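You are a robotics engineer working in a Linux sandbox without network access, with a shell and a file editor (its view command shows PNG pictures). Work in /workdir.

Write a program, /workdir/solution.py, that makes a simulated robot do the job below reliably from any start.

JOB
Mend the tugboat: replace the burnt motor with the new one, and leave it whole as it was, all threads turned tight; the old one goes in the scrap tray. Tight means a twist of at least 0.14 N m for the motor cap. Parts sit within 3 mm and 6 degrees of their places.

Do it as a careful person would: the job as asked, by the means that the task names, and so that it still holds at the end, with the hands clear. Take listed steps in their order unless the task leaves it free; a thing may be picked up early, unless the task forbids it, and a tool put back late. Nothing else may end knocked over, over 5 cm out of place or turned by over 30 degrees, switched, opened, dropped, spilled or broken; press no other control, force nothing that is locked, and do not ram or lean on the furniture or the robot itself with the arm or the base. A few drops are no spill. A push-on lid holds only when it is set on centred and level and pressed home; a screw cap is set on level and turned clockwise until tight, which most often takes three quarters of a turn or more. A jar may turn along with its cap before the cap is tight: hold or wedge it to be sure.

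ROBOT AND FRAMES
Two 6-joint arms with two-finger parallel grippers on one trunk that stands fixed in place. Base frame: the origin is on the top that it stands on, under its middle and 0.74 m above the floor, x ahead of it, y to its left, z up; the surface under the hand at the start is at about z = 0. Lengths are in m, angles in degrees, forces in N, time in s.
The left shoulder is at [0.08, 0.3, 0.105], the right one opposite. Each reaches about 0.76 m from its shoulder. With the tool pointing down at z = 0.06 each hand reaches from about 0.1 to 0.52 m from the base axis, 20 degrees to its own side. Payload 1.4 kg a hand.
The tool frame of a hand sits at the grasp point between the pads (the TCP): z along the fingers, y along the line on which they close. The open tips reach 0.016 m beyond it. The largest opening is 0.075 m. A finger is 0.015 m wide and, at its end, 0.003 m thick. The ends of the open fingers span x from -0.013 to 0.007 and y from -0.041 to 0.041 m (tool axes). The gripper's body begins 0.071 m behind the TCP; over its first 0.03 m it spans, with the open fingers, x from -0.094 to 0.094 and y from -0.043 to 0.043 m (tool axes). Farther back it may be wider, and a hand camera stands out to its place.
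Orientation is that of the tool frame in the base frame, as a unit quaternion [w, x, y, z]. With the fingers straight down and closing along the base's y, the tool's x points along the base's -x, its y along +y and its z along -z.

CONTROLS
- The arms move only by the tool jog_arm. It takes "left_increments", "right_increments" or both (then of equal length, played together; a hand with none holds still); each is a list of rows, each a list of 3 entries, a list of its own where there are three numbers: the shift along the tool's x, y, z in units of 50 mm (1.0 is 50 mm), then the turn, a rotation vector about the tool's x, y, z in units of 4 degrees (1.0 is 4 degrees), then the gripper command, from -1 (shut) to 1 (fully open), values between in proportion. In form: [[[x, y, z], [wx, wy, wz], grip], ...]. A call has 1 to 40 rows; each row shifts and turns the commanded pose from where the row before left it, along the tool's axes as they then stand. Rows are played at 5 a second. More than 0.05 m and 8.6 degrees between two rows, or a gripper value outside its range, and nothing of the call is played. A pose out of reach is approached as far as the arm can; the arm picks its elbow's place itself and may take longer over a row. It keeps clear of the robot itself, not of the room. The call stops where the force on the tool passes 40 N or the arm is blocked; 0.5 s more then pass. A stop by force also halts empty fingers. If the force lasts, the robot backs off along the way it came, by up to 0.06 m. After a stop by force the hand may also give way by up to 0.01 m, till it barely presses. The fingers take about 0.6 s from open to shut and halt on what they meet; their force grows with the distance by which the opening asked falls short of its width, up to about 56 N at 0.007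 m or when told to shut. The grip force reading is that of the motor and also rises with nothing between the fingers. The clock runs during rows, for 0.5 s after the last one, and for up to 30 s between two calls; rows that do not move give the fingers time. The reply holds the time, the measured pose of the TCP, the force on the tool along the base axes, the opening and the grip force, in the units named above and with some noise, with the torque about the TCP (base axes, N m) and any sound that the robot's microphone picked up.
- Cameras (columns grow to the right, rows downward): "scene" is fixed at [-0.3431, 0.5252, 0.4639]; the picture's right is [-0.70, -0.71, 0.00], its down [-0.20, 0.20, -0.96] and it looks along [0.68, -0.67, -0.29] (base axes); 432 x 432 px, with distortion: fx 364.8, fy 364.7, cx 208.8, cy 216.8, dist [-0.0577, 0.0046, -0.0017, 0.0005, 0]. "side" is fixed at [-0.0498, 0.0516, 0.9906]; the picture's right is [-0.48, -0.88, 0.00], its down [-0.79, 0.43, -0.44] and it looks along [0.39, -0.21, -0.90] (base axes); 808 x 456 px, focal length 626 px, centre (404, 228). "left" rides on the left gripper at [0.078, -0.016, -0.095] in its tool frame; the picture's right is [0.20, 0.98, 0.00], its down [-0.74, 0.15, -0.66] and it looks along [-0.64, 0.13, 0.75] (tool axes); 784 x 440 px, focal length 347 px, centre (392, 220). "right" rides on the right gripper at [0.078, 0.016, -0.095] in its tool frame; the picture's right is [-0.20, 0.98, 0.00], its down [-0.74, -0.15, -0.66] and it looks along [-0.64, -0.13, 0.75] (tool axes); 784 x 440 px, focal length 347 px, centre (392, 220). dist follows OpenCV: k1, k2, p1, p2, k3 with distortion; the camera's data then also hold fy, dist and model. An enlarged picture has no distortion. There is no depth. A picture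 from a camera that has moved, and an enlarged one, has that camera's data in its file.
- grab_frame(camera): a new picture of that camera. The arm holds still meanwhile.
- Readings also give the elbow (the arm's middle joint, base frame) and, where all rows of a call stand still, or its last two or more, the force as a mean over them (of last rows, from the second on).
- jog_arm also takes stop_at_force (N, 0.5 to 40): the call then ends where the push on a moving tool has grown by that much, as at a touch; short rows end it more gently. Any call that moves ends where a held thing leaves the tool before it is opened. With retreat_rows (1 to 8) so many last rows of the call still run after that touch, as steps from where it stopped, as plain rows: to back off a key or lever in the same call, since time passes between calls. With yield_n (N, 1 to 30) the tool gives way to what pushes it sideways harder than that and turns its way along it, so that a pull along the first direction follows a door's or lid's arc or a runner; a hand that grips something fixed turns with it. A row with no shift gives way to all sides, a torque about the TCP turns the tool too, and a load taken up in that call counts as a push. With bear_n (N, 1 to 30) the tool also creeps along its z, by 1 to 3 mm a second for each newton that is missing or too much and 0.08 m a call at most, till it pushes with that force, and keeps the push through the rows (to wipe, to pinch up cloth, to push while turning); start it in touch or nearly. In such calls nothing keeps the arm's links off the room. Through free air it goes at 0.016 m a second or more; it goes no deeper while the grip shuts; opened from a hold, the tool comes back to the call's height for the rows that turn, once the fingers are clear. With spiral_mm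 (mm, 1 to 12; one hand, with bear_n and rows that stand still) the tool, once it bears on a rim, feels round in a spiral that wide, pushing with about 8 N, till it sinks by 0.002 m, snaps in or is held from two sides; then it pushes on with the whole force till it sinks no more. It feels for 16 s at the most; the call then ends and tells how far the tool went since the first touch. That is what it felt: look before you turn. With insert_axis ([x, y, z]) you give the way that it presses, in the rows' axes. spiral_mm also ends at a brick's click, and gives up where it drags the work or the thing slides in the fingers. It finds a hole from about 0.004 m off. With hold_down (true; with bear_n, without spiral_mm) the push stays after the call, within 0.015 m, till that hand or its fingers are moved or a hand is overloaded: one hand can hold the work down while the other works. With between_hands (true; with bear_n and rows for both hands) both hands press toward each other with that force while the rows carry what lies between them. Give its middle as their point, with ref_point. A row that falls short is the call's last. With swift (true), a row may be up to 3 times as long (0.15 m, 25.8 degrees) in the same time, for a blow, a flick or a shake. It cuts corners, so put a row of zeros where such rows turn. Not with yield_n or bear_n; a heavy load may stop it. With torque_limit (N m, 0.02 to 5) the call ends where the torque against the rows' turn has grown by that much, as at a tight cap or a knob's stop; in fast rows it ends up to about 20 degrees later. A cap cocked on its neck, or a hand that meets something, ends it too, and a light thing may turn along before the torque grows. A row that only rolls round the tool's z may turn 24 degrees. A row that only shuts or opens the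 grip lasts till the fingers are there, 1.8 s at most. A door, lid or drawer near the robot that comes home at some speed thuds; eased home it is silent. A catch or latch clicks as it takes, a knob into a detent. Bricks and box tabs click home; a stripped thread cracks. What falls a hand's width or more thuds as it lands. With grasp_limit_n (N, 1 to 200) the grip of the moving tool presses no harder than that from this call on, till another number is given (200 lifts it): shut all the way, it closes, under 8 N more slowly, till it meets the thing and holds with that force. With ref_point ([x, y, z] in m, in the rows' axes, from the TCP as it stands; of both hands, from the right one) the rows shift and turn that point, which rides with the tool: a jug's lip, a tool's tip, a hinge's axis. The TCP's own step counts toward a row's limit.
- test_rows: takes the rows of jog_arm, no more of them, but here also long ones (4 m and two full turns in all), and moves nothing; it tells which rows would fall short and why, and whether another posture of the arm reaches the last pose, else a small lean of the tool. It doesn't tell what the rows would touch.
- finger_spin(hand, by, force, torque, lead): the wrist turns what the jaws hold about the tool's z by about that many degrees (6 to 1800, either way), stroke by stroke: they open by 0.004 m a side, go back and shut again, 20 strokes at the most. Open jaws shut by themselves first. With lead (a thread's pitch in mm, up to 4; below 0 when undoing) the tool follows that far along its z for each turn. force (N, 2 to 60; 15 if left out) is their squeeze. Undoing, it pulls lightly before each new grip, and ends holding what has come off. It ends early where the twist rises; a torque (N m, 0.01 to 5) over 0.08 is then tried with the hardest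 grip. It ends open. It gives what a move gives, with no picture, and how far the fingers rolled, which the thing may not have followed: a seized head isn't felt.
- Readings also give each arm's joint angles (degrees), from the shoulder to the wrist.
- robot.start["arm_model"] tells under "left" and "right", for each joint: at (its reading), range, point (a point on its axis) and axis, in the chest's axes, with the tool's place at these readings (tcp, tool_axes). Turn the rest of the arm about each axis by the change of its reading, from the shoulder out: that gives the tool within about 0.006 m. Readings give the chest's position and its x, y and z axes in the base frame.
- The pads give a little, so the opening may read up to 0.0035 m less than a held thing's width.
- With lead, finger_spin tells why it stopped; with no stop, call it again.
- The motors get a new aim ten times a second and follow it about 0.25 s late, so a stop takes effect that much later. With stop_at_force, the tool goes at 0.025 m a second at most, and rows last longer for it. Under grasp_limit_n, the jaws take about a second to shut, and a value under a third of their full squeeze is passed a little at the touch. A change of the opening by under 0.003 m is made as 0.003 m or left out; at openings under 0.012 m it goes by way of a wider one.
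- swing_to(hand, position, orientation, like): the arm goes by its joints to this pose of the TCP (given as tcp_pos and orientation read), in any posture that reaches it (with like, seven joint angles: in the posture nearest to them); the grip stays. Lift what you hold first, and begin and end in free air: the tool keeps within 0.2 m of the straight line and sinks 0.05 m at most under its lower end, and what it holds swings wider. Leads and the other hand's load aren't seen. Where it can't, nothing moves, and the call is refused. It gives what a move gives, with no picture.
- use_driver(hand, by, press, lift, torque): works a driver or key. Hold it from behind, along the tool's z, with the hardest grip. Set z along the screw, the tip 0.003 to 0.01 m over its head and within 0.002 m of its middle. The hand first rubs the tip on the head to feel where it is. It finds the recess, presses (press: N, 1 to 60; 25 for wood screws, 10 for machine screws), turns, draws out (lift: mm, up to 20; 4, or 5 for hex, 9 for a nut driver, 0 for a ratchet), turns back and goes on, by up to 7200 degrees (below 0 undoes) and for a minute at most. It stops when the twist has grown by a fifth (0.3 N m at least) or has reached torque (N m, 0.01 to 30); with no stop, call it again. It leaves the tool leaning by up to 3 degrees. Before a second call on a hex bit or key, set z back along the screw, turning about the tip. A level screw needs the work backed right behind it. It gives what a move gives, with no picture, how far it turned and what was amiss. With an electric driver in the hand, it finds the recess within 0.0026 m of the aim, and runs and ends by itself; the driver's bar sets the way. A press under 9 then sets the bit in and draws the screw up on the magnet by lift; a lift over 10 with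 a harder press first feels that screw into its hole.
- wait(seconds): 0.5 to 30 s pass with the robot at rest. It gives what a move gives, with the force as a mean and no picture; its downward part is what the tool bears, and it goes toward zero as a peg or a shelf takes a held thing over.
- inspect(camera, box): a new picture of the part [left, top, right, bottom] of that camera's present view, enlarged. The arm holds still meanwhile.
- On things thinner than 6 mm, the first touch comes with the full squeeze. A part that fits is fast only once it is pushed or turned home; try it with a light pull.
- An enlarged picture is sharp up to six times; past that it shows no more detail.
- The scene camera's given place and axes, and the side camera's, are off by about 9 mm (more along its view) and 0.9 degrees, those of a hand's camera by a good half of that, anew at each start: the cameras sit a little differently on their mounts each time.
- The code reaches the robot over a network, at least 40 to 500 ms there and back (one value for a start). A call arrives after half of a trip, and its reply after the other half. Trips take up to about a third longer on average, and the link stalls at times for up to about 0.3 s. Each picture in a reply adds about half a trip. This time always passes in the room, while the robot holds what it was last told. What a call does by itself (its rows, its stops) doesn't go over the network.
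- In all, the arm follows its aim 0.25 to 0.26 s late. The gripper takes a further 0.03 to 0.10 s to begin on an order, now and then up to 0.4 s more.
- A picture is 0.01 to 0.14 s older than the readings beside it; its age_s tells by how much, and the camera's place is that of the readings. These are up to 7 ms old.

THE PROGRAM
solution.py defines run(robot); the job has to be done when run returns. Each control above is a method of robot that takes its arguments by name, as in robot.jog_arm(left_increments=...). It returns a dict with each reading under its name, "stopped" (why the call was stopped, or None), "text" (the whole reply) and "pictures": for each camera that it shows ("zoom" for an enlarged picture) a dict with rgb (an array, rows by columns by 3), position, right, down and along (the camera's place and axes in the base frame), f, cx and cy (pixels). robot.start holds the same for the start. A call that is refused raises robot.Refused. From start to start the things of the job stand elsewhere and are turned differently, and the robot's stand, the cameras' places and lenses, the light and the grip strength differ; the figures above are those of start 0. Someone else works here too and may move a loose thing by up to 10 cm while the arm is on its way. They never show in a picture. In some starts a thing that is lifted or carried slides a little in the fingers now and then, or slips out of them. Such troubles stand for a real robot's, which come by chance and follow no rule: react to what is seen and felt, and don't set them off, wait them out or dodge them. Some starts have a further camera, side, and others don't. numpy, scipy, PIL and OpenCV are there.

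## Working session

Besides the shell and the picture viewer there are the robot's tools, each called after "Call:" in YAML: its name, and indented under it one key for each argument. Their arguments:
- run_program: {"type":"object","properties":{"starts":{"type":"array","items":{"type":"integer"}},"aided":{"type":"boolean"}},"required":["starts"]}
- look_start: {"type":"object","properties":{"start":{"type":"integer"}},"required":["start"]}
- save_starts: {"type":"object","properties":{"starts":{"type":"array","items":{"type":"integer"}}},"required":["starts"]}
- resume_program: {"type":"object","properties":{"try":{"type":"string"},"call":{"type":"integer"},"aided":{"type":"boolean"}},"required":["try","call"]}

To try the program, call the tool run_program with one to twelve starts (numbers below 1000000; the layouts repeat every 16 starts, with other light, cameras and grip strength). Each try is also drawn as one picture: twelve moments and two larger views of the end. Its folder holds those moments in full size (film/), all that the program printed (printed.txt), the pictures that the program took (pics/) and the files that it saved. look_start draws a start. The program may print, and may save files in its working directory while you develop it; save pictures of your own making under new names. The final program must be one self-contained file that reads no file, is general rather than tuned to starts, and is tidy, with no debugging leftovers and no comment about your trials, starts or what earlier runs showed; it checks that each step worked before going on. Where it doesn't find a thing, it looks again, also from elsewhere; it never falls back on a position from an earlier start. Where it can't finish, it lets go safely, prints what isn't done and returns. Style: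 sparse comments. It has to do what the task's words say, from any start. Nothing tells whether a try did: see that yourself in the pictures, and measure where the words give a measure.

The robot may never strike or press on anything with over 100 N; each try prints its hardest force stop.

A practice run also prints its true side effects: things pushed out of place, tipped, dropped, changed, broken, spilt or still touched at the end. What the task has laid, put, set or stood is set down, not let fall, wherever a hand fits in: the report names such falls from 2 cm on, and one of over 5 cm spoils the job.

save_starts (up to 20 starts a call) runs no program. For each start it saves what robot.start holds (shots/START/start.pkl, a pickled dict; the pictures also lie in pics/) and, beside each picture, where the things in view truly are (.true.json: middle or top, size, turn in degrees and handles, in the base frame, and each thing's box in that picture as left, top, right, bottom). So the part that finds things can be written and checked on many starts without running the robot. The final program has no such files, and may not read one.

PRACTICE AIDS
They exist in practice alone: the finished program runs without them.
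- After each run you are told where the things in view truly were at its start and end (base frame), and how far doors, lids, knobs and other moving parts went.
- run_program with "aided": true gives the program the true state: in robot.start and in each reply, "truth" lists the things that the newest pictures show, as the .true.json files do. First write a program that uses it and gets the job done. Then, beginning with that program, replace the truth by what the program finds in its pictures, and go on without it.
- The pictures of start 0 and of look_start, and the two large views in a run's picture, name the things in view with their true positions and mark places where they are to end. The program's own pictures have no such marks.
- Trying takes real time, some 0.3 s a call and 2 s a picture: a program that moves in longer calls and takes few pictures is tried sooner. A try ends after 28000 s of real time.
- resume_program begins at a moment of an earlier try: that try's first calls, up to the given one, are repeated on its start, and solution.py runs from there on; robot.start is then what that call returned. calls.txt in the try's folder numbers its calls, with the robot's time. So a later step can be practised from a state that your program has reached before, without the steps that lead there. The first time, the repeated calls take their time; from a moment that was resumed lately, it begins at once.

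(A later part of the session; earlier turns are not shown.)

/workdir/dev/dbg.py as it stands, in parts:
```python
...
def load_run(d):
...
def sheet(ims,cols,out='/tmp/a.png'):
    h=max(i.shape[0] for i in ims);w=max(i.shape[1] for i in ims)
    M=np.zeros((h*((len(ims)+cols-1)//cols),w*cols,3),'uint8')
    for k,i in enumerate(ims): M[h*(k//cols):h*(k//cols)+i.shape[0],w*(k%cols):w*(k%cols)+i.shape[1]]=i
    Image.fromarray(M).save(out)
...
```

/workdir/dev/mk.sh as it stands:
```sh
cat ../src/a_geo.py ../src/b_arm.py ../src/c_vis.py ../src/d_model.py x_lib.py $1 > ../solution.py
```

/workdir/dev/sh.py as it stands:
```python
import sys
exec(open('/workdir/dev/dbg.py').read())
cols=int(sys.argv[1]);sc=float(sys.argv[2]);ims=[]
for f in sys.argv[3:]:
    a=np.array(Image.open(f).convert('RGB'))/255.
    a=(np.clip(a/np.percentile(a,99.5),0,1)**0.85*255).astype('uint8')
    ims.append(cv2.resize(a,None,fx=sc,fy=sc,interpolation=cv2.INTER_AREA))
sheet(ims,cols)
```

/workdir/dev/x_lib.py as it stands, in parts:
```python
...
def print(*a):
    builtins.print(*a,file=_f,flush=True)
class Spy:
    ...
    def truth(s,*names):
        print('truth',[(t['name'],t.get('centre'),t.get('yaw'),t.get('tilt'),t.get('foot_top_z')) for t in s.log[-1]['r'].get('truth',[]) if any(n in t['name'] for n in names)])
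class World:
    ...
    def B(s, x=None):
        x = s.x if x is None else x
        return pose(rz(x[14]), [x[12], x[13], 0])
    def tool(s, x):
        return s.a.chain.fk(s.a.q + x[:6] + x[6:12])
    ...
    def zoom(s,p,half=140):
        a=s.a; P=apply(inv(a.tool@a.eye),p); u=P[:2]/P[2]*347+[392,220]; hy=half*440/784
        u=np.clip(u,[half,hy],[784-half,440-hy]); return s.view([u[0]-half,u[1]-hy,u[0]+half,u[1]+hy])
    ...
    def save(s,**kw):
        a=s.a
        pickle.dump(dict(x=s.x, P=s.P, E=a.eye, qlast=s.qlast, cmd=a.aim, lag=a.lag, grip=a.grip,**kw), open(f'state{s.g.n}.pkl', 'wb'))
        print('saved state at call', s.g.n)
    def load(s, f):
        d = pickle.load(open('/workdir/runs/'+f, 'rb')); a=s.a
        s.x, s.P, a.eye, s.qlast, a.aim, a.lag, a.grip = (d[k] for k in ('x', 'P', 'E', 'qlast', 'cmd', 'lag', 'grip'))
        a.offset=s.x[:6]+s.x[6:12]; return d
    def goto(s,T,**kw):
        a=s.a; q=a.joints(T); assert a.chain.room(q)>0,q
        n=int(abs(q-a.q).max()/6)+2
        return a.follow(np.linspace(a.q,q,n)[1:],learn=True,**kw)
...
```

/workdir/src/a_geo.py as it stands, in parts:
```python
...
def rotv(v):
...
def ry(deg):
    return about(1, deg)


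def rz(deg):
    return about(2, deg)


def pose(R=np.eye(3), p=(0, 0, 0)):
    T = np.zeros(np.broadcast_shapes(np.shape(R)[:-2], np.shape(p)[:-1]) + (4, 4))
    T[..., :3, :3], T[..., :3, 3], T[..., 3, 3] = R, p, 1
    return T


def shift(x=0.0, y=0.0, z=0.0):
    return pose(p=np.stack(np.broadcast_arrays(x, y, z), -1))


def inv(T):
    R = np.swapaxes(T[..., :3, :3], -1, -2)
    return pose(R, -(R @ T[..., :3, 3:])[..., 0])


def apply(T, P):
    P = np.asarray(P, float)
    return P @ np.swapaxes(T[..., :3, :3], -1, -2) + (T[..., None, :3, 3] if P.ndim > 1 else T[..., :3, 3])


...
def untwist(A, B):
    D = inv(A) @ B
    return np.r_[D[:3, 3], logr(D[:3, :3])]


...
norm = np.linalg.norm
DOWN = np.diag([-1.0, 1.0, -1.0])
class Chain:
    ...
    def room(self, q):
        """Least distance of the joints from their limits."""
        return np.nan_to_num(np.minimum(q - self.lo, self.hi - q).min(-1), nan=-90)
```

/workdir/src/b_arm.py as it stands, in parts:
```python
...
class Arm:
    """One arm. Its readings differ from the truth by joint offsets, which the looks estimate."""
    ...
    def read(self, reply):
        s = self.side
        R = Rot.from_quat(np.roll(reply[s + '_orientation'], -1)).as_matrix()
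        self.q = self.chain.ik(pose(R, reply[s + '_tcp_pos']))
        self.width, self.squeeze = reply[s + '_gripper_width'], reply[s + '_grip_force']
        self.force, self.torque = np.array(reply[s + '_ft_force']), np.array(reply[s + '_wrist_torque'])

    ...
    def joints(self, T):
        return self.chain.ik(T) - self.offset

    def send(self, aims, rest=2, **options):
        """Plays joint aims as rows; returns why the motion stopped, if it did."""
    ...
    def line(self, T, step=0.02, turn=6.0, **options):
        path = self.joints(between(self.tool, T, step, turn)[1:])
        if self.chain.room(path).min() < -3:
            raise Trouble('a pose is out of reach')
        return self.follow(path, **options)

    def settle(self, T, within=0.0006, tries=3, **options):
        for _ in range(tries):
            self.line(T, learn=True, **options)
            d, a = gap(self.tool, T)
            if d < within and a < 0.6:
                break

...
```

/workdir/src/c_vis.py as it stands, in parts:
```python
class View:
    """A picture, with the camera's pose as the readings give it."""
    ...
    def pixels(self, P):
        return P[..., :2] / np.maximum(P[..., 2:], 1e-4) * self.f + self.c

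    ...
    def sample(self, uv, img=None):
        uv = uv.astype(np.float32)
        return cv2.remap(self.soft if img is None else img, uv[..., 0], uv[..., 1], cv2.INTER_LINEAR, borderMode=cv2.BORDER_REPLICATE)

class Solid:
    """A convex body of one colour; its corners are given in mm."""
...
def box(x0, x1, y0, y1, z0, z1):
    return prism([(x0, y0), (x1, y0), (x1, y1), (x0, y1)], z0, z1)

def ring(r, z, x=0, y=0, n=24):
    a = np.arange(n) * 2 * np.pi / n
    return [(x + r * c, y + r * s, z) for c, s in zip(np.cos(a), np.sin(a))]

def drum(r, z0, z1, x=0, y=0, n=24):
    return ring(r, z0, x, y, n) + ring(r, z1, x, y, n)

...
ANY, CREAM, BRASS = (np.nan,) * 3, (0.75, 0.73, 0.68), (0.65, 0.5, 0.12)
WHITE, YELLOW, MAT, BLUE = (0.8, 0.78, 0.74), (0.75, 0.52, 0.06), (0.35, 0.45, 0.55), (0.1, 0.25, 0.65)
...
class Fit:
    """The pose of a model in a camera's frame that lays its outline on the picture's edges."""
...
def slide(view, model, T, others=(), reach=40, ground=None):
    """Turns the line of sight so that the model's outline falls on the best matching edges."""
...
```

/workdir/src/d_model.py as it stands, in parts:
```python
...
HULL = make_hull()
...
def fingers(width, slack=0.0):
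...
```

View /tmp/a.png

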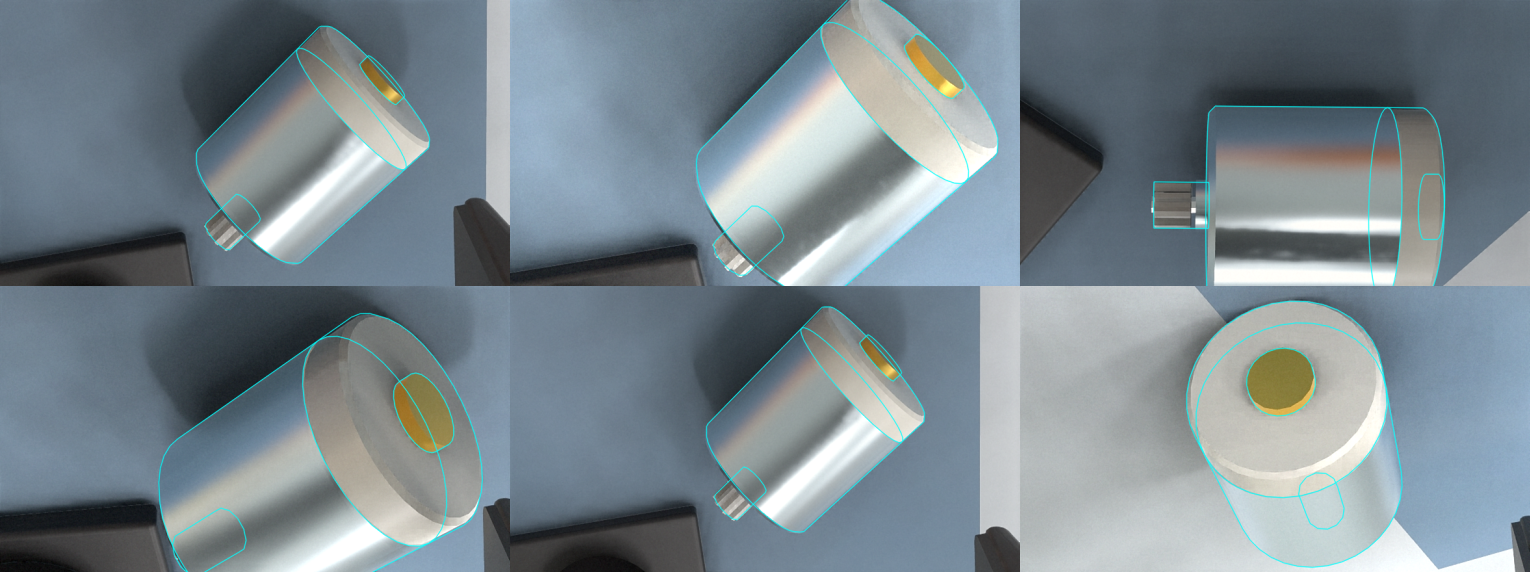

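```bash
cd /workdir/dev; cat >> ../src/d_model.py <<'EOF'

BROWN, GREY, LIGHT = (0.25, 0.17, 0.14), (0.55, 0.54, 0.5), (0.9, 0.88, 0.84)
def motor_model(can, end):
    return [Solid(drum(2.8, 0.3, 7, n=12), can), Solid(ring(11.3, 7, n=36) + drum(12, 7.7, 28.6, n=36), can),
            Solid(drum(12, 28.6, 32.9, n=36) + ring(11.3, 33.6, n=36), end), Solid(drum(4, 33.6, 35.2), BRASS)]
MOTOR, BURNT = motor_model(ANY, CREAM), motor_model((0.35, 0.2, 0.12), BROWN)
COAMING = [Solid(box(s * 29.5, s * 32, -20.4, 20.4, 44, 47.8), LIGHT) for s in (-1, 1)] + [Solid(box(-29.5, 29.5, s * 20.4, s * 22.9, 44, 47.8), LIGHT) for s in (-1, 1)]
WELL = [Solid(drum(20.2, 44, 54.8, n=36), WHITE), Solid(drum(16.2, 64.4, 64.7, n=36), (1, 0.98, 0.94)), Solid(drum(12.55, 64.7, 64.72, n=36), GREY)]
CAP = [Solid(drum(19.6, 0, 27.5, n=36) + ring(18.4, 29, n=36), BLUE)]
OPEN = HULL + COAMING + WELL
EOF
cat >> x_lib.py <<'EOF'
def shrink(v,k):
    s=View.__new__(View); s.__dict__=dict(v.__dict__); s.img=cv2.resize(v.img,None,fx=1/k,fy=1/k,interpolation=cv2.INTER_AREA); s.h,s.w=s.img.shape[:2]
    s.soft=cv2.GaussianBlur(s.img,(0,0),0.7); s.f=v.f/k; s.c=(v.c+0.5)/k-0.5; return s
def locate(w,model,M,spread,mid=0.0176,half=90,reach=30,free=True):
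    a=w.a; v=w.zoom((M@shift(z=mid))[:3,3],half); cam=a.tool@a.eye; T0=inv(cam)@M; s=shrink(v,4)
    f=Fit(s,model,T0,spread,start=slide(s,model,T0,reach=reach,ground=ANY) if reach else None,ground=ANY,spacing=3,reaches=(6,4,3,2))
    f=Fit(shrink(v,2),model,T0,spread,start=f.T,ground=ANY,spacing=4,reaches=(3,2,2))
    print('locate',round(f.share,2),f.count,untwist(T0,f.T)*1e3); return cam@f.T
EOF
cat > e13.py <<'EOF'
def main(g):
    a = Arm(g,'right'); w = World(g, a, [0.297, -0.11, -90]); w.load('017_start1/state20.pkl')
    M=pose(rz(-14)@ry(-90),[0.338,-0.369,0.012])@shift(z=-0.0176)
    G=pose(ry(52)@DOWN,[0.0074,0,0.0303])
    sp=[0.01]*3+[0.05,0.01,0.001]
    M=locate(w,MOTOR,M,sp); a.settle(shift(z=0.012)@M@G); M=locate(w,MOTOR,M,sp,reach=0); a.settle(M@G,tries=2); M=locate(w,MOTOR,M,sp,reach=0)
    print('in tool',untwist(inv(G),inv(a.tool)@M)*1e3)
    a.fingers(0,40); a.line(shift(z=0.1)@a.tool)
    hand=lambda: inv(a.tool)@locate(w,MOTOR,a.tool@inv(G),[0.003,0.001,0.003,0.01,0.02,0.001],reach=0,half=80)
    H=hand()
    W=lambda z,yaw: w.B()@pose(rz(yaw+90),[0,0,z])@inv(H)
    for yaw in range(0,360,10): print(yaw,a.joints(W(0.07,yaw)),a.chain.room(a.joints(W(0.07,yaw)))) if a.chain.room(a.joints(W(0.07,yaw)))>0 else 0
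    w.save(H=H)
EOF
sh mk.sh e13.py; wc -l ../runs/017_start1/calls.txt
```

```text
308 ../runs/017_start1/calls.txt
```

Call:
resume_program:
  try: "017_start1"
  call: 308
  aided: true

```text
start 1: the program ran to its end; ended at 494 s after 11 calls; force stops 0; side effects: tug motor is still touched; picture: runs/018_start1/film.png
truly, at the start (base frame, m): new motor middle [0.138, -0.001, 0.012], turned -52.0 degrees; boat cabin middle [0.297, -0.11, 0.08], turned -90.0 degrees; scrap tray top [0.194, -0.107, 0.004], turned 93.0 degrees; push pin middle [0.357, 0.281, 0.017], turned -90.0 degrees; push pin middle [0.357, 0.335, 0.017], turned -90.0 degrees; drive link middle [0.324, 0.282, 0.017], turned -90.0 degrees; link stand middle [0.337, 0.308, 0.009], turned -90.0 degrees; drive link middle [0.324, 0.336, 0.017], turned -90.0 degrees; drive motor middle [0.244, 0.28, 0.008], turned -94.0 degrees; drive motor middle [0.244, 0.34, 0.008], turned -84.0 degrees; leaflet middle [0.531, 0.48, 0.133], turned -90.0 degrees; drive cover middle [0.167, 0.33, 0.006], turned -94.0 degrees; drive cover middle [0.167, 0.24, 0.006], turned -87.0 degrees; scrap tray middle [0.194, -0.107, 0.011], turned 93.0 degrees; leaflet middle [0.516, -0.015, 0.133], turned -92.0 degrees; motor stand middle [0.177, 0.05, 0.006], turned -90.0 degrees
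truly, at the end (base frame, m): new motor middle [0.338, -0.367, 0.109], turned -103.0 degrees; motor cap middle [0.29, -0.282, 0.015], turned -62.0 degrees; boat cabin middle [0.201, -0.244, 0.036], turned -90.0 degrees; burnt motor middle [0.197, -0.11, 0.022], turned -70.0 degrees; push pin middle [0.357, 0.281, 0.017], turned -90.0 degrees; push pin middle [0.357, 0.335, 0.017], turned -90.0 degrees; drive link middle [0.324, 0.282, 0.017], turned -90.0 degrees; link stand middle [0.337, 0.308, 0.009], turned -90.0 degrees; drive link middle [0.324, 0.336, 0.017], turned -90.0 degrees; drive motor middle [0.244, 0.28, 0.008], turned -94.0 degrees; drive motor middle [0.244, 0.34, 0.008], turned -84.0 degrees; leaflet middle [0.531, 0.48, 0.133], turned -90.0 degrees; drive cover middle [0.167, 0.33, 0.006], turned -94.0 degrees; drive cover middle [0.167, 0.24, 0.006], turned -87.0 degrees; scrap tray middle [0.194, -0.107, 0.011], turned 93.0 degrees; leaflet middle [0.516, -0.015, 0.133], turned -92.0 degrees
```

```bash
cd /workdir; cut -c1-170 runs/018_start1/out.txt; python3 dev/sh.py 2 0.6 $(ls runs/018_start1/pics/*.png | tail -4)
```

```text
locate 0.83 169 [  0.21  -0.37   0.09  -0.41 -13.62   0.  ]
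2  r t 482.1 p [ 329.3 -366.8   34.4] F [ 0.6 -0.4  3.8] M [-0.01  0.16 -0.07] w 0.0498 0.1 
3  r t 483.4 p [ 330.8 -365.3   34.5] F [-5.6 -0.2 -1.5] M [ 0.04  0.1  -0.11] w 0.0498 0.0 
4  r t 484.8 p [ 330.2 -366.7   34.7] F [-3.6  1.2 -2.1] M [-0.05 -0.09 -0.08] w 0.0498 0.0 
locate 0.82 175 [-0.43 -1.24 -0.78 -3.61 -6.05  0.01]
6  r t 486.7 p [ 327.  -366.6   20.7] F [-1.   1.   9.5] M [-0.13  0.29 -0.16] w 0.0498 0.0 
7  r t 488.1 p [ 327.1 -366.6   20.6] F [-1.5  1.3 10.9] M [-0.16  0.32 -0.19] w 0.0498 0.1 
locate 0.79 161 [-0.32 -0.61 -0.77  1.59  3.58 -0.  ]
in tool [  0.85  -0.63  -3.94   2.8  -12.55   0.03]
9  r t 491.6 p [ 332.2 -368.4   20.5] F [-0.6  1.3  4.5] M [ 0.    0.19 -0.07] w 0.0228 35.7 
10  r t 493.9 p [ 330.2 -367.4  118.6] F [-0.2  1.9 -4.9] M [-0.08 -0.12 -0.08] w 0.0228 35.1 
locate 0.89 132 [ 0.44 -0.07  3.21  5.4  21.54  0.  ]
130 [ 67.55  28.56  99.47  80.52 132.08 -49.62] 7.475405000331321
140 [ 69.57  21.47 109.04  70.88 135.62 -59.74] 17.118460877323585
150 [ 71.04  13.59 118.82  59.92 138.28 -71.89] 28.080222908803975
160 [ 71.74   4.85 128.77  47.69 139.6  -86.25] 31.75323791209634
170 [  71.39   -4.66  138.61   34.81  138.92 -102.48] 15.516832926673175
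260 [  7.88 -13.13 146.52  24.4   41.51 117.95] 0.050462261240198814
270 [  6.28  -3.24 137.2   36.74  38.58 100.86] 17.139700797401048
280 [  6.1    6.18 127.31  49.59  38.25  84.84] 33.15553594141258
290 [  6.93  14.8  117.39  61.66  39.81  70.81] 26.343783460236537
300 [  8.49  22.55 107.64  72.41  42.63  58.98] 15.588785531275974
310 [10.57 29.54 98.1  81.87 46.27 49.13] 6.1337156485307816
saved state at call 11
```

View /tmp/a.png

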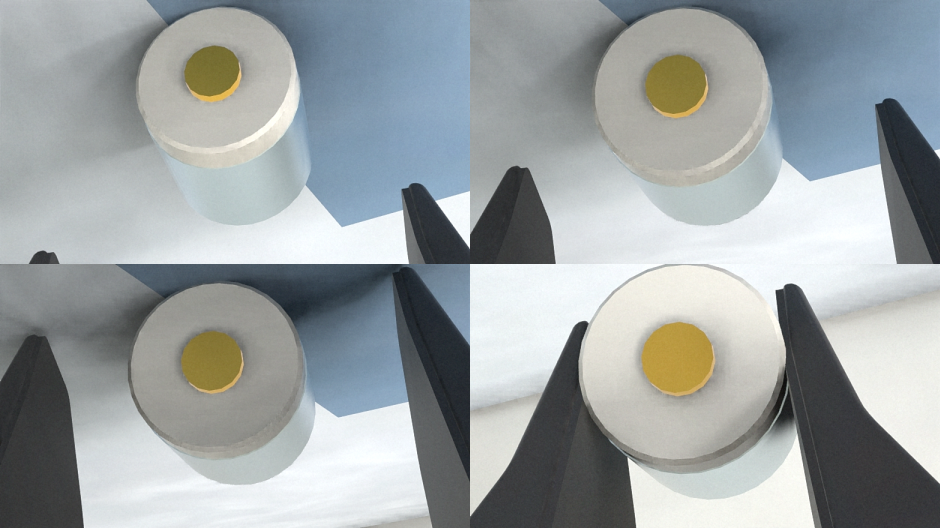

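```bash
cd /workdir/dev; cat > e14.py <<'EOF'
def main(g):
    a = Arm(g,'right'); w = World(g, a, [0.297, -0.11, -90])
    c=np.array(g.start['pictures']['side']['position']); p=np.array([0.30,-0.30,0.25]); d=(c-p)/norm(c-p)
    a.line(pose(ry(-25)@DOWN,[0.33,-0.3,0.2]))
    for axis,sign,width in ((1,1,0.075),(1,-1,0.024),(0,1,0.075),(0,1,0.024)):
        e=np.eye(3)[axis]*sign; R0=Rot.align_vectors([d],[e])[0].as_matrix()
        Ts=np.array([pose(rotv(d*np.radians(t))@R0,p) for t in range(0,360,5)]); q=a.joints(Ts); room=a.chain.room(q); k=room.argmax(); print(axis,sign,room[k],q[k])
        if room[k]<2: continue
        a.fingers(width); w.goto(Ts[k])
        v=View(g.start['pictures']['side']); u=v.pixels(apply(inv(v.T),apply(Ts[k],[-0.02,0,-0.09])))
        g.inspect(camera='side',box=[float(x) for x in (u[0]-130,max(0,u[1]-130),u[0]+130,min(456,u[1]+130))]); g.log[-1]['state']=dict(tool=a.tool,q=a.q,width=a.width)
EOF
sh mk.sh e14.py
```

```text
(no output)
```

Call:
run_program:
  starts: [1]

```text
start 1: the program ran to its end; ended at 21 s after 7 calls; force stops 0; side effects: none; picture: runs/019_start1/film.png
truly, at the start (base frame, m): new motor middle [0.138, -0.001, 0.012], turned -52.0 degrees; boat cabin middle [0.297, -0.11, 0.08], turned -90.0 degrees; scrap tray top [0.194, -0.107, 0.004], turned 93.0 degrees; push pin middle [0.357, 0.281, 0.017], turned -90.0 degrees; push pin middle [0.357, 0.335, 0.017], turned -90.0 degrees; drive link middle [0.324, 0.282, 0.017], turned -90.0 degrees; link stand middle [0.337, 0.308, 0.009], turned -90.0 degrees; drive link middle [0.324, 0.336, 0.017], turned -90.0 degrees; drive motor middle [0.244, 0.28, 0.008], turned -94.0 degrees; drive motor middle [0.244, 0.34, 0.008],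 turned -84.0 degrees; leaflet middle [0.531, 0.48, 0.133], turned -90.0 degrees; drive cover middle [0.167, 0.33, 0.006], turned -94.0 degrees; drive cover middle [0.167, 0.24, 0.006], turned -87.0 degrees; scrap tray middle [0.194, -0.107, 0.011], turned 93.0 degrees; leaflet middle [0.516, -0.015, 0.133], turned -92.0 degrees; motor stand middle [0.177, 0.05, 0.006], turned -90.0 degrees
truly, at the end (base frame, m): new motor middle [0.138, -0.001, 0.012], turned -52.0 degrees; boat cabin middle [0.297, -0.11, 0.08], turned -90.0 degrees; scrap tray top [0.194, -0.107, 0.004], turned 93.0 degrees; push pin middle [0.357, 0.281, 0.017], turned -90.0 degrees; push pin middle [0.357, 0.335, 0.017], turned -90.0 degrees; drive link middle [0.324, 0.282, 0.017], turned -90.0 degrees; link stand middle [0.337, 0.308, 0.009], turned -90.0 degrees; drive link middle [0.324, 0.336, 0.017], turned -90.0 degrees; drive motor middle [0.244, 0.28, 0.008], turned -94.0 degrees; drive motor middle [0.244, 0.34, 0.008], turned -84.0 degrees; leaflet middle [0.531, 0.48, 0.133], turned -90.0 degrees; drive cover middle [0.167, 0.33, 0.006], turned -94.0 degrees; drive cover middle [0.167, 0.24, 0.006], turned -87.0 degrees; scrap tray middle [0.194, -0.107, 0.011], turned 93.0 degrees; leaflet middle [0.516, -0.015, 0.133], turned -92.0 degrees; motor stand middle [0.177, 0.05, 0.006], turned -90.0 degrees
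```

```bash
cd /workdir/dev; cut -c1-170 ../runs/019_start1/out.txt; cat > t14.py <<'EOF'
exec(open('dbg.py').read())
log,pics=load_run('019_start1'); ims=[]
for l,r,p in pics:
    v=View(p); T=inv(v.T)@l['state']['tool']; print(v.img.shape,v.f,T[:3,3])
    ax=int(np.abs(T[2,:2]).argmax())
    s=3; X,Z=np.meshgrid(np.arange(-130*s,130*s)/s,np.arange(-230*s,40*s)/s)
    P=np.stack([X,0*X,Z] if ax==1 else [0*X,X,Z],-1)/1000
    o=v.sample(v.pixels(P@T[:3,:3].T+T[:3,3]),v.img); o=(np.clip(o/np.percentile(o,99),0,1)**0.55*255).astype('uint8')
    for k in range(-120,130,20): cv2.line(o,((k+130)*s,0),((k+130)*s,900),(255,0,0) if k==0 else (0,160,160),1); cv2.putText(o,str(k),((k+130)*s+2,12),0,.4,(255,0,0))
    for k in range(-220,40,20): cv2.line(o,(0,(k+230)*s),(900,(k+230)*s),(255,0,0) if k==0 else (0,160,160),1); cv2.putText(o,str(k),(2,(k+230)*s-2),0,.4,(255,0,0))
    ims.append(o)
sheet(ims,2)
EOF
python3 t14.py
```

```text
1  r t 2.3 p [ 328.9 -300.2  200.6] F [3.3 0.4 5.3] M [ 0.13  0.2  -0.04] w 0.0749 0.1 
1 1 10.72556268057295 [-45.72 -27.91 162.64 -77.27  12.92  96.83]
2  r t 3.9 p [ 328.9 -300.3  200.3] F [3.9 1.3 5.2] M [0.15 0.16 0.02] w 0.0749 0.2 
3  r t 10.3 p [ 299.4 -298.9  250.5] F [ 5.2 -2.7  0.8] M [ 0.08  0.04 -0.11] w 0.0749 0.1 
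1 -1 2.106273358621195 [-42.18 -49.23 172.89 -59.34   5.62 -90.25]
5  r t 12.7 p [ 298.  -297.7  250.7] F [ 3.2 -3.6 -0.1] M [ 0.07  0.03 -0.06] w 0.0238 0.0 
6  r t 20.3 p [ 300.  -300.2  246.8] F [1.  0.2 2.5] M [ 0.12  0.11 -0.09] w 0.0238 0.0 
0 1 -27.416384170643312 [-43.06   9.19 121.72 115.42   9.13  -2.28]
0 1 -27.416384170643312 [-43.06   9.19 121.72 115.42   9.13  -2.28]
(456, 808, 3) 784.6 [ 0.22 -0.11  0.79]
(456, 808, 3) 784.6 [ 0.22 -0.11  0.8 ]
```

View /tmp/a.png

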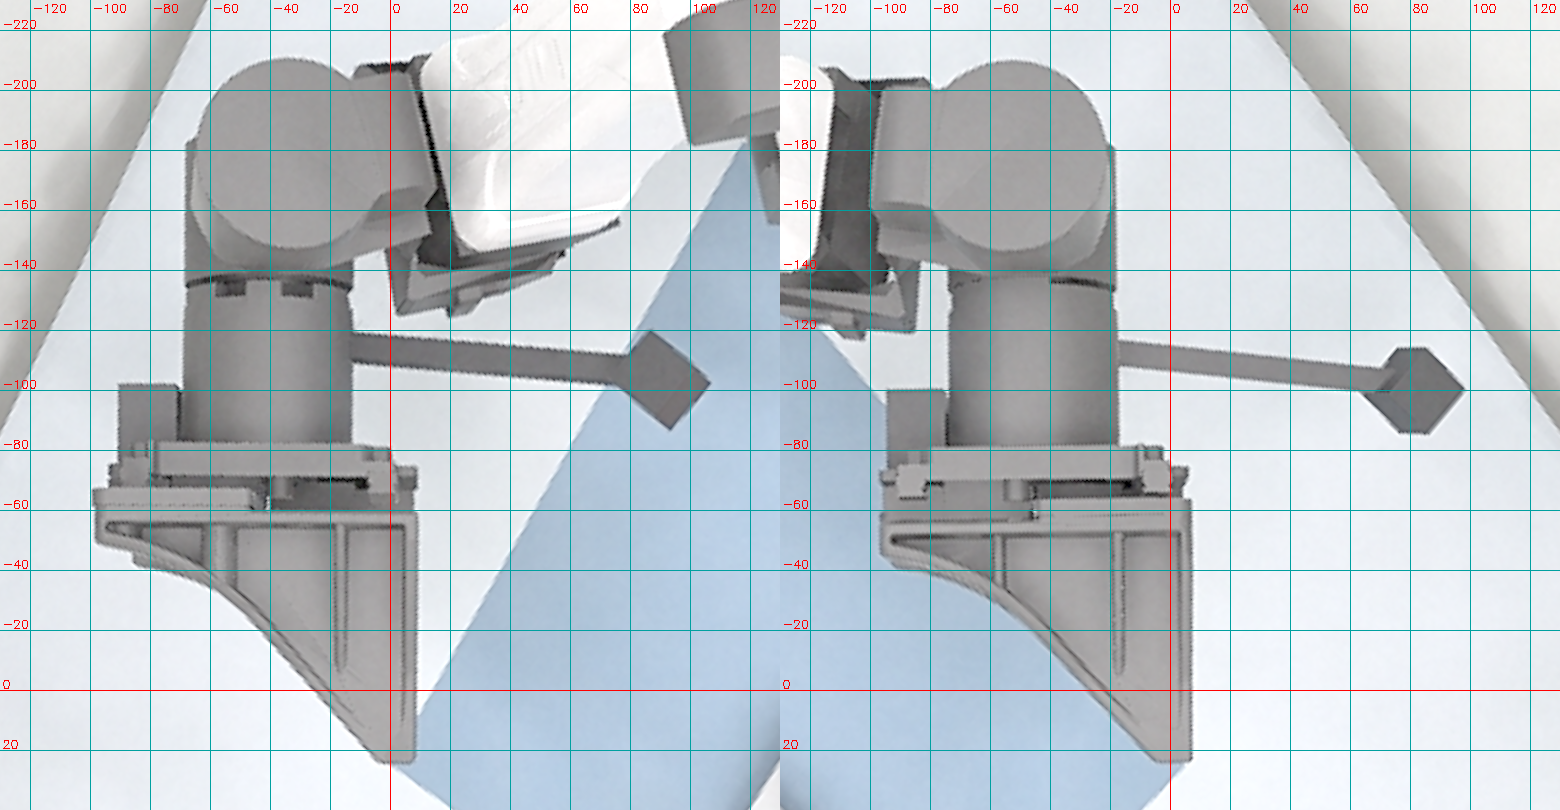

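```bash
cd /workdir/dev; cat > e15.py <<'EOF'
def main(g):
    a = Arm(g,'right'); w = World(g, a, [0.297, -0.11, -90]); H=w.load('018_start1/state11.pkl')['H']
    hand=lambda: inv(a.tool)@locate(w,MOTOR,a.tool@H,[0.003,0.001,0.003,0.01,0.02,0.001],reach=0,half=80)
    W=lambda z,yaw=142,dx=0,dy=0: w.B()@pose(rz(yaw+90),[dx,dy,z])@inv(H)
    look=lambda: w.look(OPEN,[(s,inv(a.eye)@H) for s in MOTOR])
    w.goto(pose(ry(-20)@DOWN,[0.3,-0.3,0.17])); w.goto(W(0.13)); a.line(W(0.09)); look(); H=hand()
    a.settle(W(0.063)); look(); H=hand(); a.settle(W(0.062)); look(); w.zoom(w.B()[:3,3]+[0,0,0.07],80); g.truth('new'); w.save(H=H)
    rel=lambda: print('motor in boat',(inv(w.B())@a.tool@H)[:3,3]*1e3,np.degrees((inv(w.B())@a.tool@H)[:2,2]))
    rel()
    a.line(W(0.048),step=0.002,stop_at_force=5); look(); rel(); g.truth('new')
    a.line(W(0.063),step=0.004); a.settle(W(0.061,dx=0.002,dy=0.0015)); look(); rel()
    down=(a.tool[:3,:3].T@[0,0,-1]).tolist()
    a.send([],rest=10,bear_n=6,spiral_mm=4,insert_axis=down); print(g.last['text'][-400:]); look(); rel(); H=hand(); rel(); g.truth('new')
    a.send([],rest=3); a.fingers(0.04); rel(); w.zoom(w.B()[:3,3]+[0,0,0.07],80); g.truth('new'); w.save()
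EOF
sh mk.sh e15.py; wc -l ../runs/018_start1/calls.txt
```

```text
319 ../runs/018_start1/calls.txt
```

Call:
resume_program:
  try: "018_start1"
  call: 319
  aided: true

```text
start 1: the program ran to its end; ended at 550 s after 28 calls; force stops 0; side effects: none; picture: runs/020_start1/film.png
truly, at the start (base frame, m): new motor middle [0.138, -0.001, 0.012], turned -52.0 degrees; boat cabin middle [0.297, -0.11, 0.08], turned -90.0 degrees; scrap tray top [0.194, -0.107, 0.004], turned 93.0 degrees; push pin middle [0.357, 0.281, 0.017], turned -90.0 degrees; push pin middle [0.357, 0.335, 0.017], turned -90.0 degrees; drive link middle [0.324, 0.282, 0.017], turned -90.0 degrees; link stand middle [0.337, 0.308, 0.009], turned -90.0 degrees; drive link middle [0.324, 0.336, 0.017], turned -90.0 degrees; drive motor middle [0.244, 0.28, 0.008], turned -94.0 degrees; drive motor middle [0.244, 0.34, 0.008], turned -84.0 degrees; leaflet middle [0.531, 0.48, 0.133], turned -90.0 degrees; drive cover middle [0.167, 0.33, 0.006], turned -94.0 degrees; drive cover middle [0.167, 0.24, 0.006], turned -87.0 degrees; scrap tray middle [0.194, -0.107, 0.011], turned 93.0 degrees; leaflet middle [0.516, -0.015, 0.133], turned -92.0 degrees; motor stand middle [0.177, 0.05, 0.006], turned -90.0 degrees
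truly, at the end (base frame, m): new motor middle [0.305, -0.105, 0.077], turned 88.0 degrees; motor cap middle [0.29, -0.282, 0.015], turned -62.0 degrees; boat cabin middle [0.201, -0.244, 0.036], turned -90.0 degrees; burnt motor middle [0.197, -0.11, 0.022], turned -70.0 degrees; scrap tray top [0.194, -0.107, 0.004], turned 93.0 degrees; push pin middle [0.357, 0.281, 0.017], turned -90.0 degrees; push pin middle [0.357, 0.335, 0.017], turned -90.0 degrees; drive link middle [0.324, 0.282, 0.017], turned -90.0 degrees; link stand middle [0.337, 0.308, 0.009], turned -90.0 degrees; scrap tray middle [0.194, -0.107, 0.011], turned 93.0 degrees; drive link middle [0.324, 0.336, 0.017], turned -90.0 degrees; drive motor middle [0.244, 0.28, 0.008], turned -94.0 degrees; drive motor middle [0.244, 0.34, 0.008], turned -84.0 degrees; motor stand middle [0.177, 0.05, 0.006], turned -90.0 degrees; leaflet middle [0.516, -0.015, 0.133], turned -92.0 degrees; leaflet middle [0.531, 0.48, 0.133], turned -90.0 degrees
```

```bash
cd /workdir; cut -c1-330 runs/020_start1/out.txt; python3 dev/sh.py 3 0.65 $(ls runs/020_start1/pics/*.png | tail -9)
```

```text
1  r t 496.7 p [ 302.3 -298.   168.9] F [-3.9  0.1 -6.7] M [-0.05 -0.13 -0.04] w 0.0228 35.7 
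2  r t 502.7 p [ 288.9 -104.7  155.9] F [-0.4 -6.4 -2.5] M [ 0.19  0.02 -0.1 ] w 0.0228 35.3 
3  r t 504.5 p [ 288.3 -103.2  112.2] F [-0.8 -0.2  2.8] M [-0.11 -0.06  0.02] w 0.0228 35.3 
look 0.93 300 innov [-0.2  0.6 -3.3] tool in boat [ -6.1  -5.2 112.5] z axis [ 35.45 -26.83]
locate 0.93 139 [-0.03 -0.02 -0.66  1.7  -8.15  0.  ]
6  r t 507.3 p [ 288.9 -104.    89.5] F [-1.1  0.5  2.5] M [-0.04  0.13 -0.09] w 0.0228 35.2 
7  r t 508.7 p [ 289.2 -104.7   90.8] F [-2.  -6.8 -1.1] M [ 0.19  0.02 -0.05] w 0.0228 35.0 
8  r t 510.1 p [ 287.1 -106.3   89.6] F [ 2.   6.9 -1.5] M [ 0.03 -0.07  0.09] w 0.0228 35.4 
look 0.89 360 innov [ 0.6 -0.1 -0.9] tool in boat [-2.6 -6.1 89. ] z axis [ 35.44 -27.58]
locate 0.95 143 [ 0.01 -0.01 -0.03 -0.37 -0.89  0.01]
11  r t 512.5 p [ 288.8 -104.2   88.9] F [-0.9  2.3 -3.6] M [-0.21 -0.01  0.06] w 0.0228 35.2 
12  r t 513.9 p [ 288.  -104.    89.8] F [ 0.3  0.  -4.6] M [ 0.12 -0.14  0.  ] w 0.0228 35.8 
13  r t 515.3 p [ 288.3 -105.2   90.6] F [ 0.4 -0.1 -4.7] M [ 0.08 -0.11  0.08] w 0.0228 35.3 
look 0.87 360 innov [-0.7  0.8 -0.2] tool in boat [-4.4 -5.6 89.8] z axis [ 35.45 -27.24]
truth [('new motor', [0.297, -0.109, 0.081], 86.0, 1, [0.063, 0.098])]
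saved state at call 15
motor in boat [-0.54 -0.19 61.95] [ 0.01 -0.01]
16  r t 519.3 p [ 287.4 -105.2   81.9] F [ 0.1 -1.   0.4] M [ 0.   -0.01  0.02] w 0.0228 35.1 stopped in row 7 (right hand): the force on the tool changed by as much as was asked; the commanded pose now lies on the row's line, as far along as the tool got
look 0.85 364 innov [ 0.6 -0.4  0.5] tool in boat [-3.9 -5.9 81.6] z axis [ 35.55 -27.15]
motor in boat [-0.15 -0.35 53.72] [ 0.31 -0.29]
truth [('new motor', [0.296, -0.11, 0.072], 86.0, 1, [0.055, 0.09])]
18  r t 521.8 p [ 287.1 -107.    90.4] F [-0.9 -0.7 -5.4] M [ 0.09 -0.15  0.05] w 0.0228 35.9 
19  r t 523.1 p [ 286.8 -108.9   89.5] F [-1.   7.2 -0.8] M [-0.07  0.07 -0.07] w 0.0228 36.0 
20  r t 524.5 p [ 288.1 -108.4   88.9] F [-0.2  7.1 -0.5] M [-0.04  0.14 -0.08] w 0.0228 35.1 
21  r t 525.9 p [ 289.9 -106.4   90.1] F [-1.9  2.8 -4.1] M [-0.03  0.1  -0.1 ] w 0.0228 35.0 
look 0.88 371 innov [-1.3  1.2 -0.7] tool in boat [-3.9 -4.6 89.1] z axis [ 35.4  -26.92]
motor in boat [-0.27  0.76 61.15] [0.51 0.07]
23  r t 545.4 p [291.6 -97.8  84.4] F [ 0.  -7.3  8.1] M [-0.07  0.03  0.03] w 0.0228 35.3 the right tool went since the first touch: [-0.0001, 0.0002, 0.0002]
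 0.03]
right_gripper_width: 0.0228
right_grip_force: 35.3
right_joint angles: [71.6, 24.5, 0.0, 112.2, 65.6, 143.3, -58.1]
right_elbow: [0.1009, -0.177, 0.3451]
right joints allow a turn about the tool's z of: [190.0, -50.0]
the right tool went since the first touch: [-0.0001, 0.0002, 0.0002]
chest position: [0.0, -0.0, 0.1052]
chest axes: [[1.0, 0.0, 0.0001], [0.0, 1.0, 0.0], [-0.0001, 0.0, 1.0]]
look 0.88 315 innov [ 2.5 -3.1  3.2] tool in boat [-10.3  -0.4  86.5] z axis [ 40.35 -27.76]
motor in boat [-5.17  8.5  59.79] [-3.03 -6.96]
locate 0.91 134 [  0.5    0.14   0.11   5.4  -21.28   0.  ]
motor in boat [-5.36  8.01 59.83] [-2.56 -5.8 ]
truth [('new motor', [0.303, -0.104, 0.078], 88.0, 7, [0.059, 0.097])]
26  r t 548.0 p [291.7 -97.6  84.5] F [-2.2 -6.7  9.5] M [0.08 0.09 0.03] w 0.0228 35.4 
27  r t 549.8 p [291.3 -94.5  80.1] F [ 0.4 -6.6  7.5] M [-0.06  0.02  0.03] w 0.0399 0.3 
motor in boat [-8.91  7.54 55.33] [-1.46 -5.53]
truth [('new motor', [0.305, -0.105, 0.077], 88.0, 0, [0.06, 0.095])]
saved state at call 28
```

View /tmp/a.png

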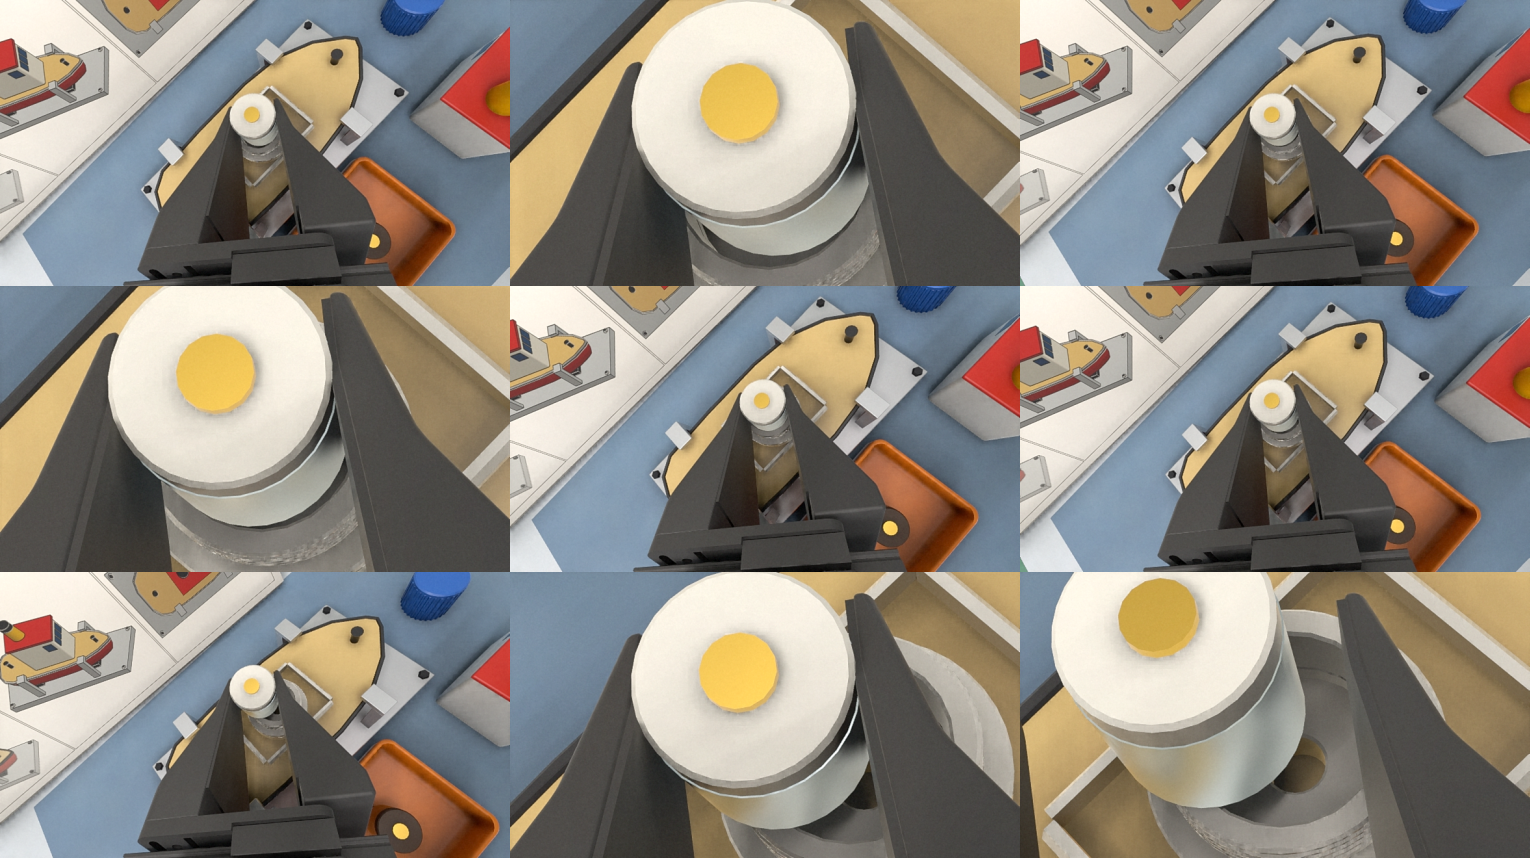

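```bash
cd /workdir/dev; cat > e16.py <<'EOF'
def main(g):
    g.verbose=False
    a = Arm(g,'right'); w = World(g, a, [0.297, -0.11, -90])
    w.goto(pose(rz(60)@DOWN,[0.3,-0.33,0.1])); q0=a.q.copy(); out=[]
    seq=list(np.arange(0,2.41,0.15))+list(np.arange(2.25,-2.41,-0.15))+list(np.arange(-2.25,1.9,0.15))+[-2,-2,-2,2,2,2,-1.5,-2,-2.5,-3,1,1.5,2,2.5]
    for s in seq:
        a.send([q0+s*np.array([.4,1,-1,1,1,.6])],rest=2); out.append(np.r_[a.aim-q0,a.q-q0])
    np.save('h.npy',out)
EOF
sh mk.sh e16.py
```

```text
(no output)
```

Call:
run_program:
  starts: [1]

```text
start 1: the program ran to its end; ended at 129 s after 92 calls; force stops 0; side effects: none; picture: runs/021_start1/film.png
truly, at the start (base frame, m): new motor middle [0.138, -0.001, 0.012], turned -52.0 degrees; boat cabin middle [0.297, -0.11, 0.08], turned -90.0 degrees; scrap tray top [0.194, -0.107, 0.004], turned 93.0 degrees; push pin middle [0.357, 0.281, 0.017], turned -90.0 degrees; push pin middle [0.357, 0.335, 0.017], turned -90.0 degrees; drive link middle [0.324, 0.282, 0.017], turned -90.0 degrees; link stand middle [0.337, 0.308, 0.009], turned -90.0 degrees; drive link middle [0.324, 0.336, 0.017], turned -90.0 degrees; drive motor middle [0.244, 0.28, 0.008], turned -94.0 degrees; drive motor middle [0.244, 0.34, 0.008], turned -84.0 degrees; leaflet middle [0.531, 0.48, 0.133], turned -90.0 degrees; drive cover middle [0.167, 0.33, 0.006], turned -94.0 degrees; drive cover middle [0.167, 0.24, 0.006], turned -87.0 degrees; scrap tray middle [0.194, -0.107, 0.011], turned 93.0 degrees; leaflet middle [0.516, -0.015, 0.133], turned -92.0 degrees; motor stand middle [0.177, 0.05, 0.006], turned -90.0 degrees
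truly, at the end (base frame, m): new motor middle [0.138, -0.001, 0.012], turned -52.0 degrees; boat cabin middle [0.297, -0.11, 0.08], turned -90.0 degrees; scrap tray top [0.194, -0.107, 0.004], turned 93.0 degrees; push pin middle [0.357, 0.281, 0.017], turned -90.0 degrees; push pin middle [0.357, 0.335, 0.017], turned -90.0 degrees; drive link middle [0.324, 0.282, 0.017], turned -90.0 degrees; link stand middle [0.337, 0.308, 0.009], turned -90.0 degrees; drive link middle [0.324, 0.336, 0.017], turned -90.0 degrees; drive motor middle [0.244, 0.28, 0.008], turned -94.0 degrees; drive motor middle [0.244, 0.34, 0.008], turned -84.0 degrees; leaflet middle [0.531, 0.48, 0.133], turned -90.0 degrees; drive cover middle [0.167, 0.33, 0.006], turned -94.0 degrees; drive cover middle [0.167, 0.24, 0.006], turned -87.0 degrees; scrap tray middle [0.194, -0.107, 0.011], turned 93.0 degrees; leaflet middle [0.516, -0.015, 0.133], turned -92.0 degrees; motor stand middle [0.177, 0.05, 0.006], turned -90.0 degrees
```

```bash
cd /workdir/dev; cat ../runs/021_start1/out.txt; python3 - <<'EOF'
import numpy as np,cv2,pickle
h=np.load('../runs/021_start1/h.npy'); o=np.full((800,1500,3),255,'uint8')
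for j in range(6):
    ox,oy=250+500*(j%3),200+400*(j//3); k=75/[.4,1,1,1,1,.6][j]
    P=np.c_[ox+h[:,j]*k,oy-h[:,6+j]*k].astype(int)
    cv2.line(o,(ox-190,oy+190),(ox+190,oy-190),(200,200,200))
    cv2.polylines(o,[P[:-14]],False,(255,0,0))
    for p in P[:-14]: cv2.circle(o,tuple(map(int,p)),2,(255,0,0),-1)
    for p in P[-14:]: cv2.circle(o,tuple(map(int,p)),3,(0,0,255),-1)
cv2.imwrite('/tmp/a.png',o)
log=pickle.load(open('../runs/021_start1/log.pkl','rb')); print(np.mean([l['real'] for l in log]))
EOF
```

```text
1.2825955152511597
```

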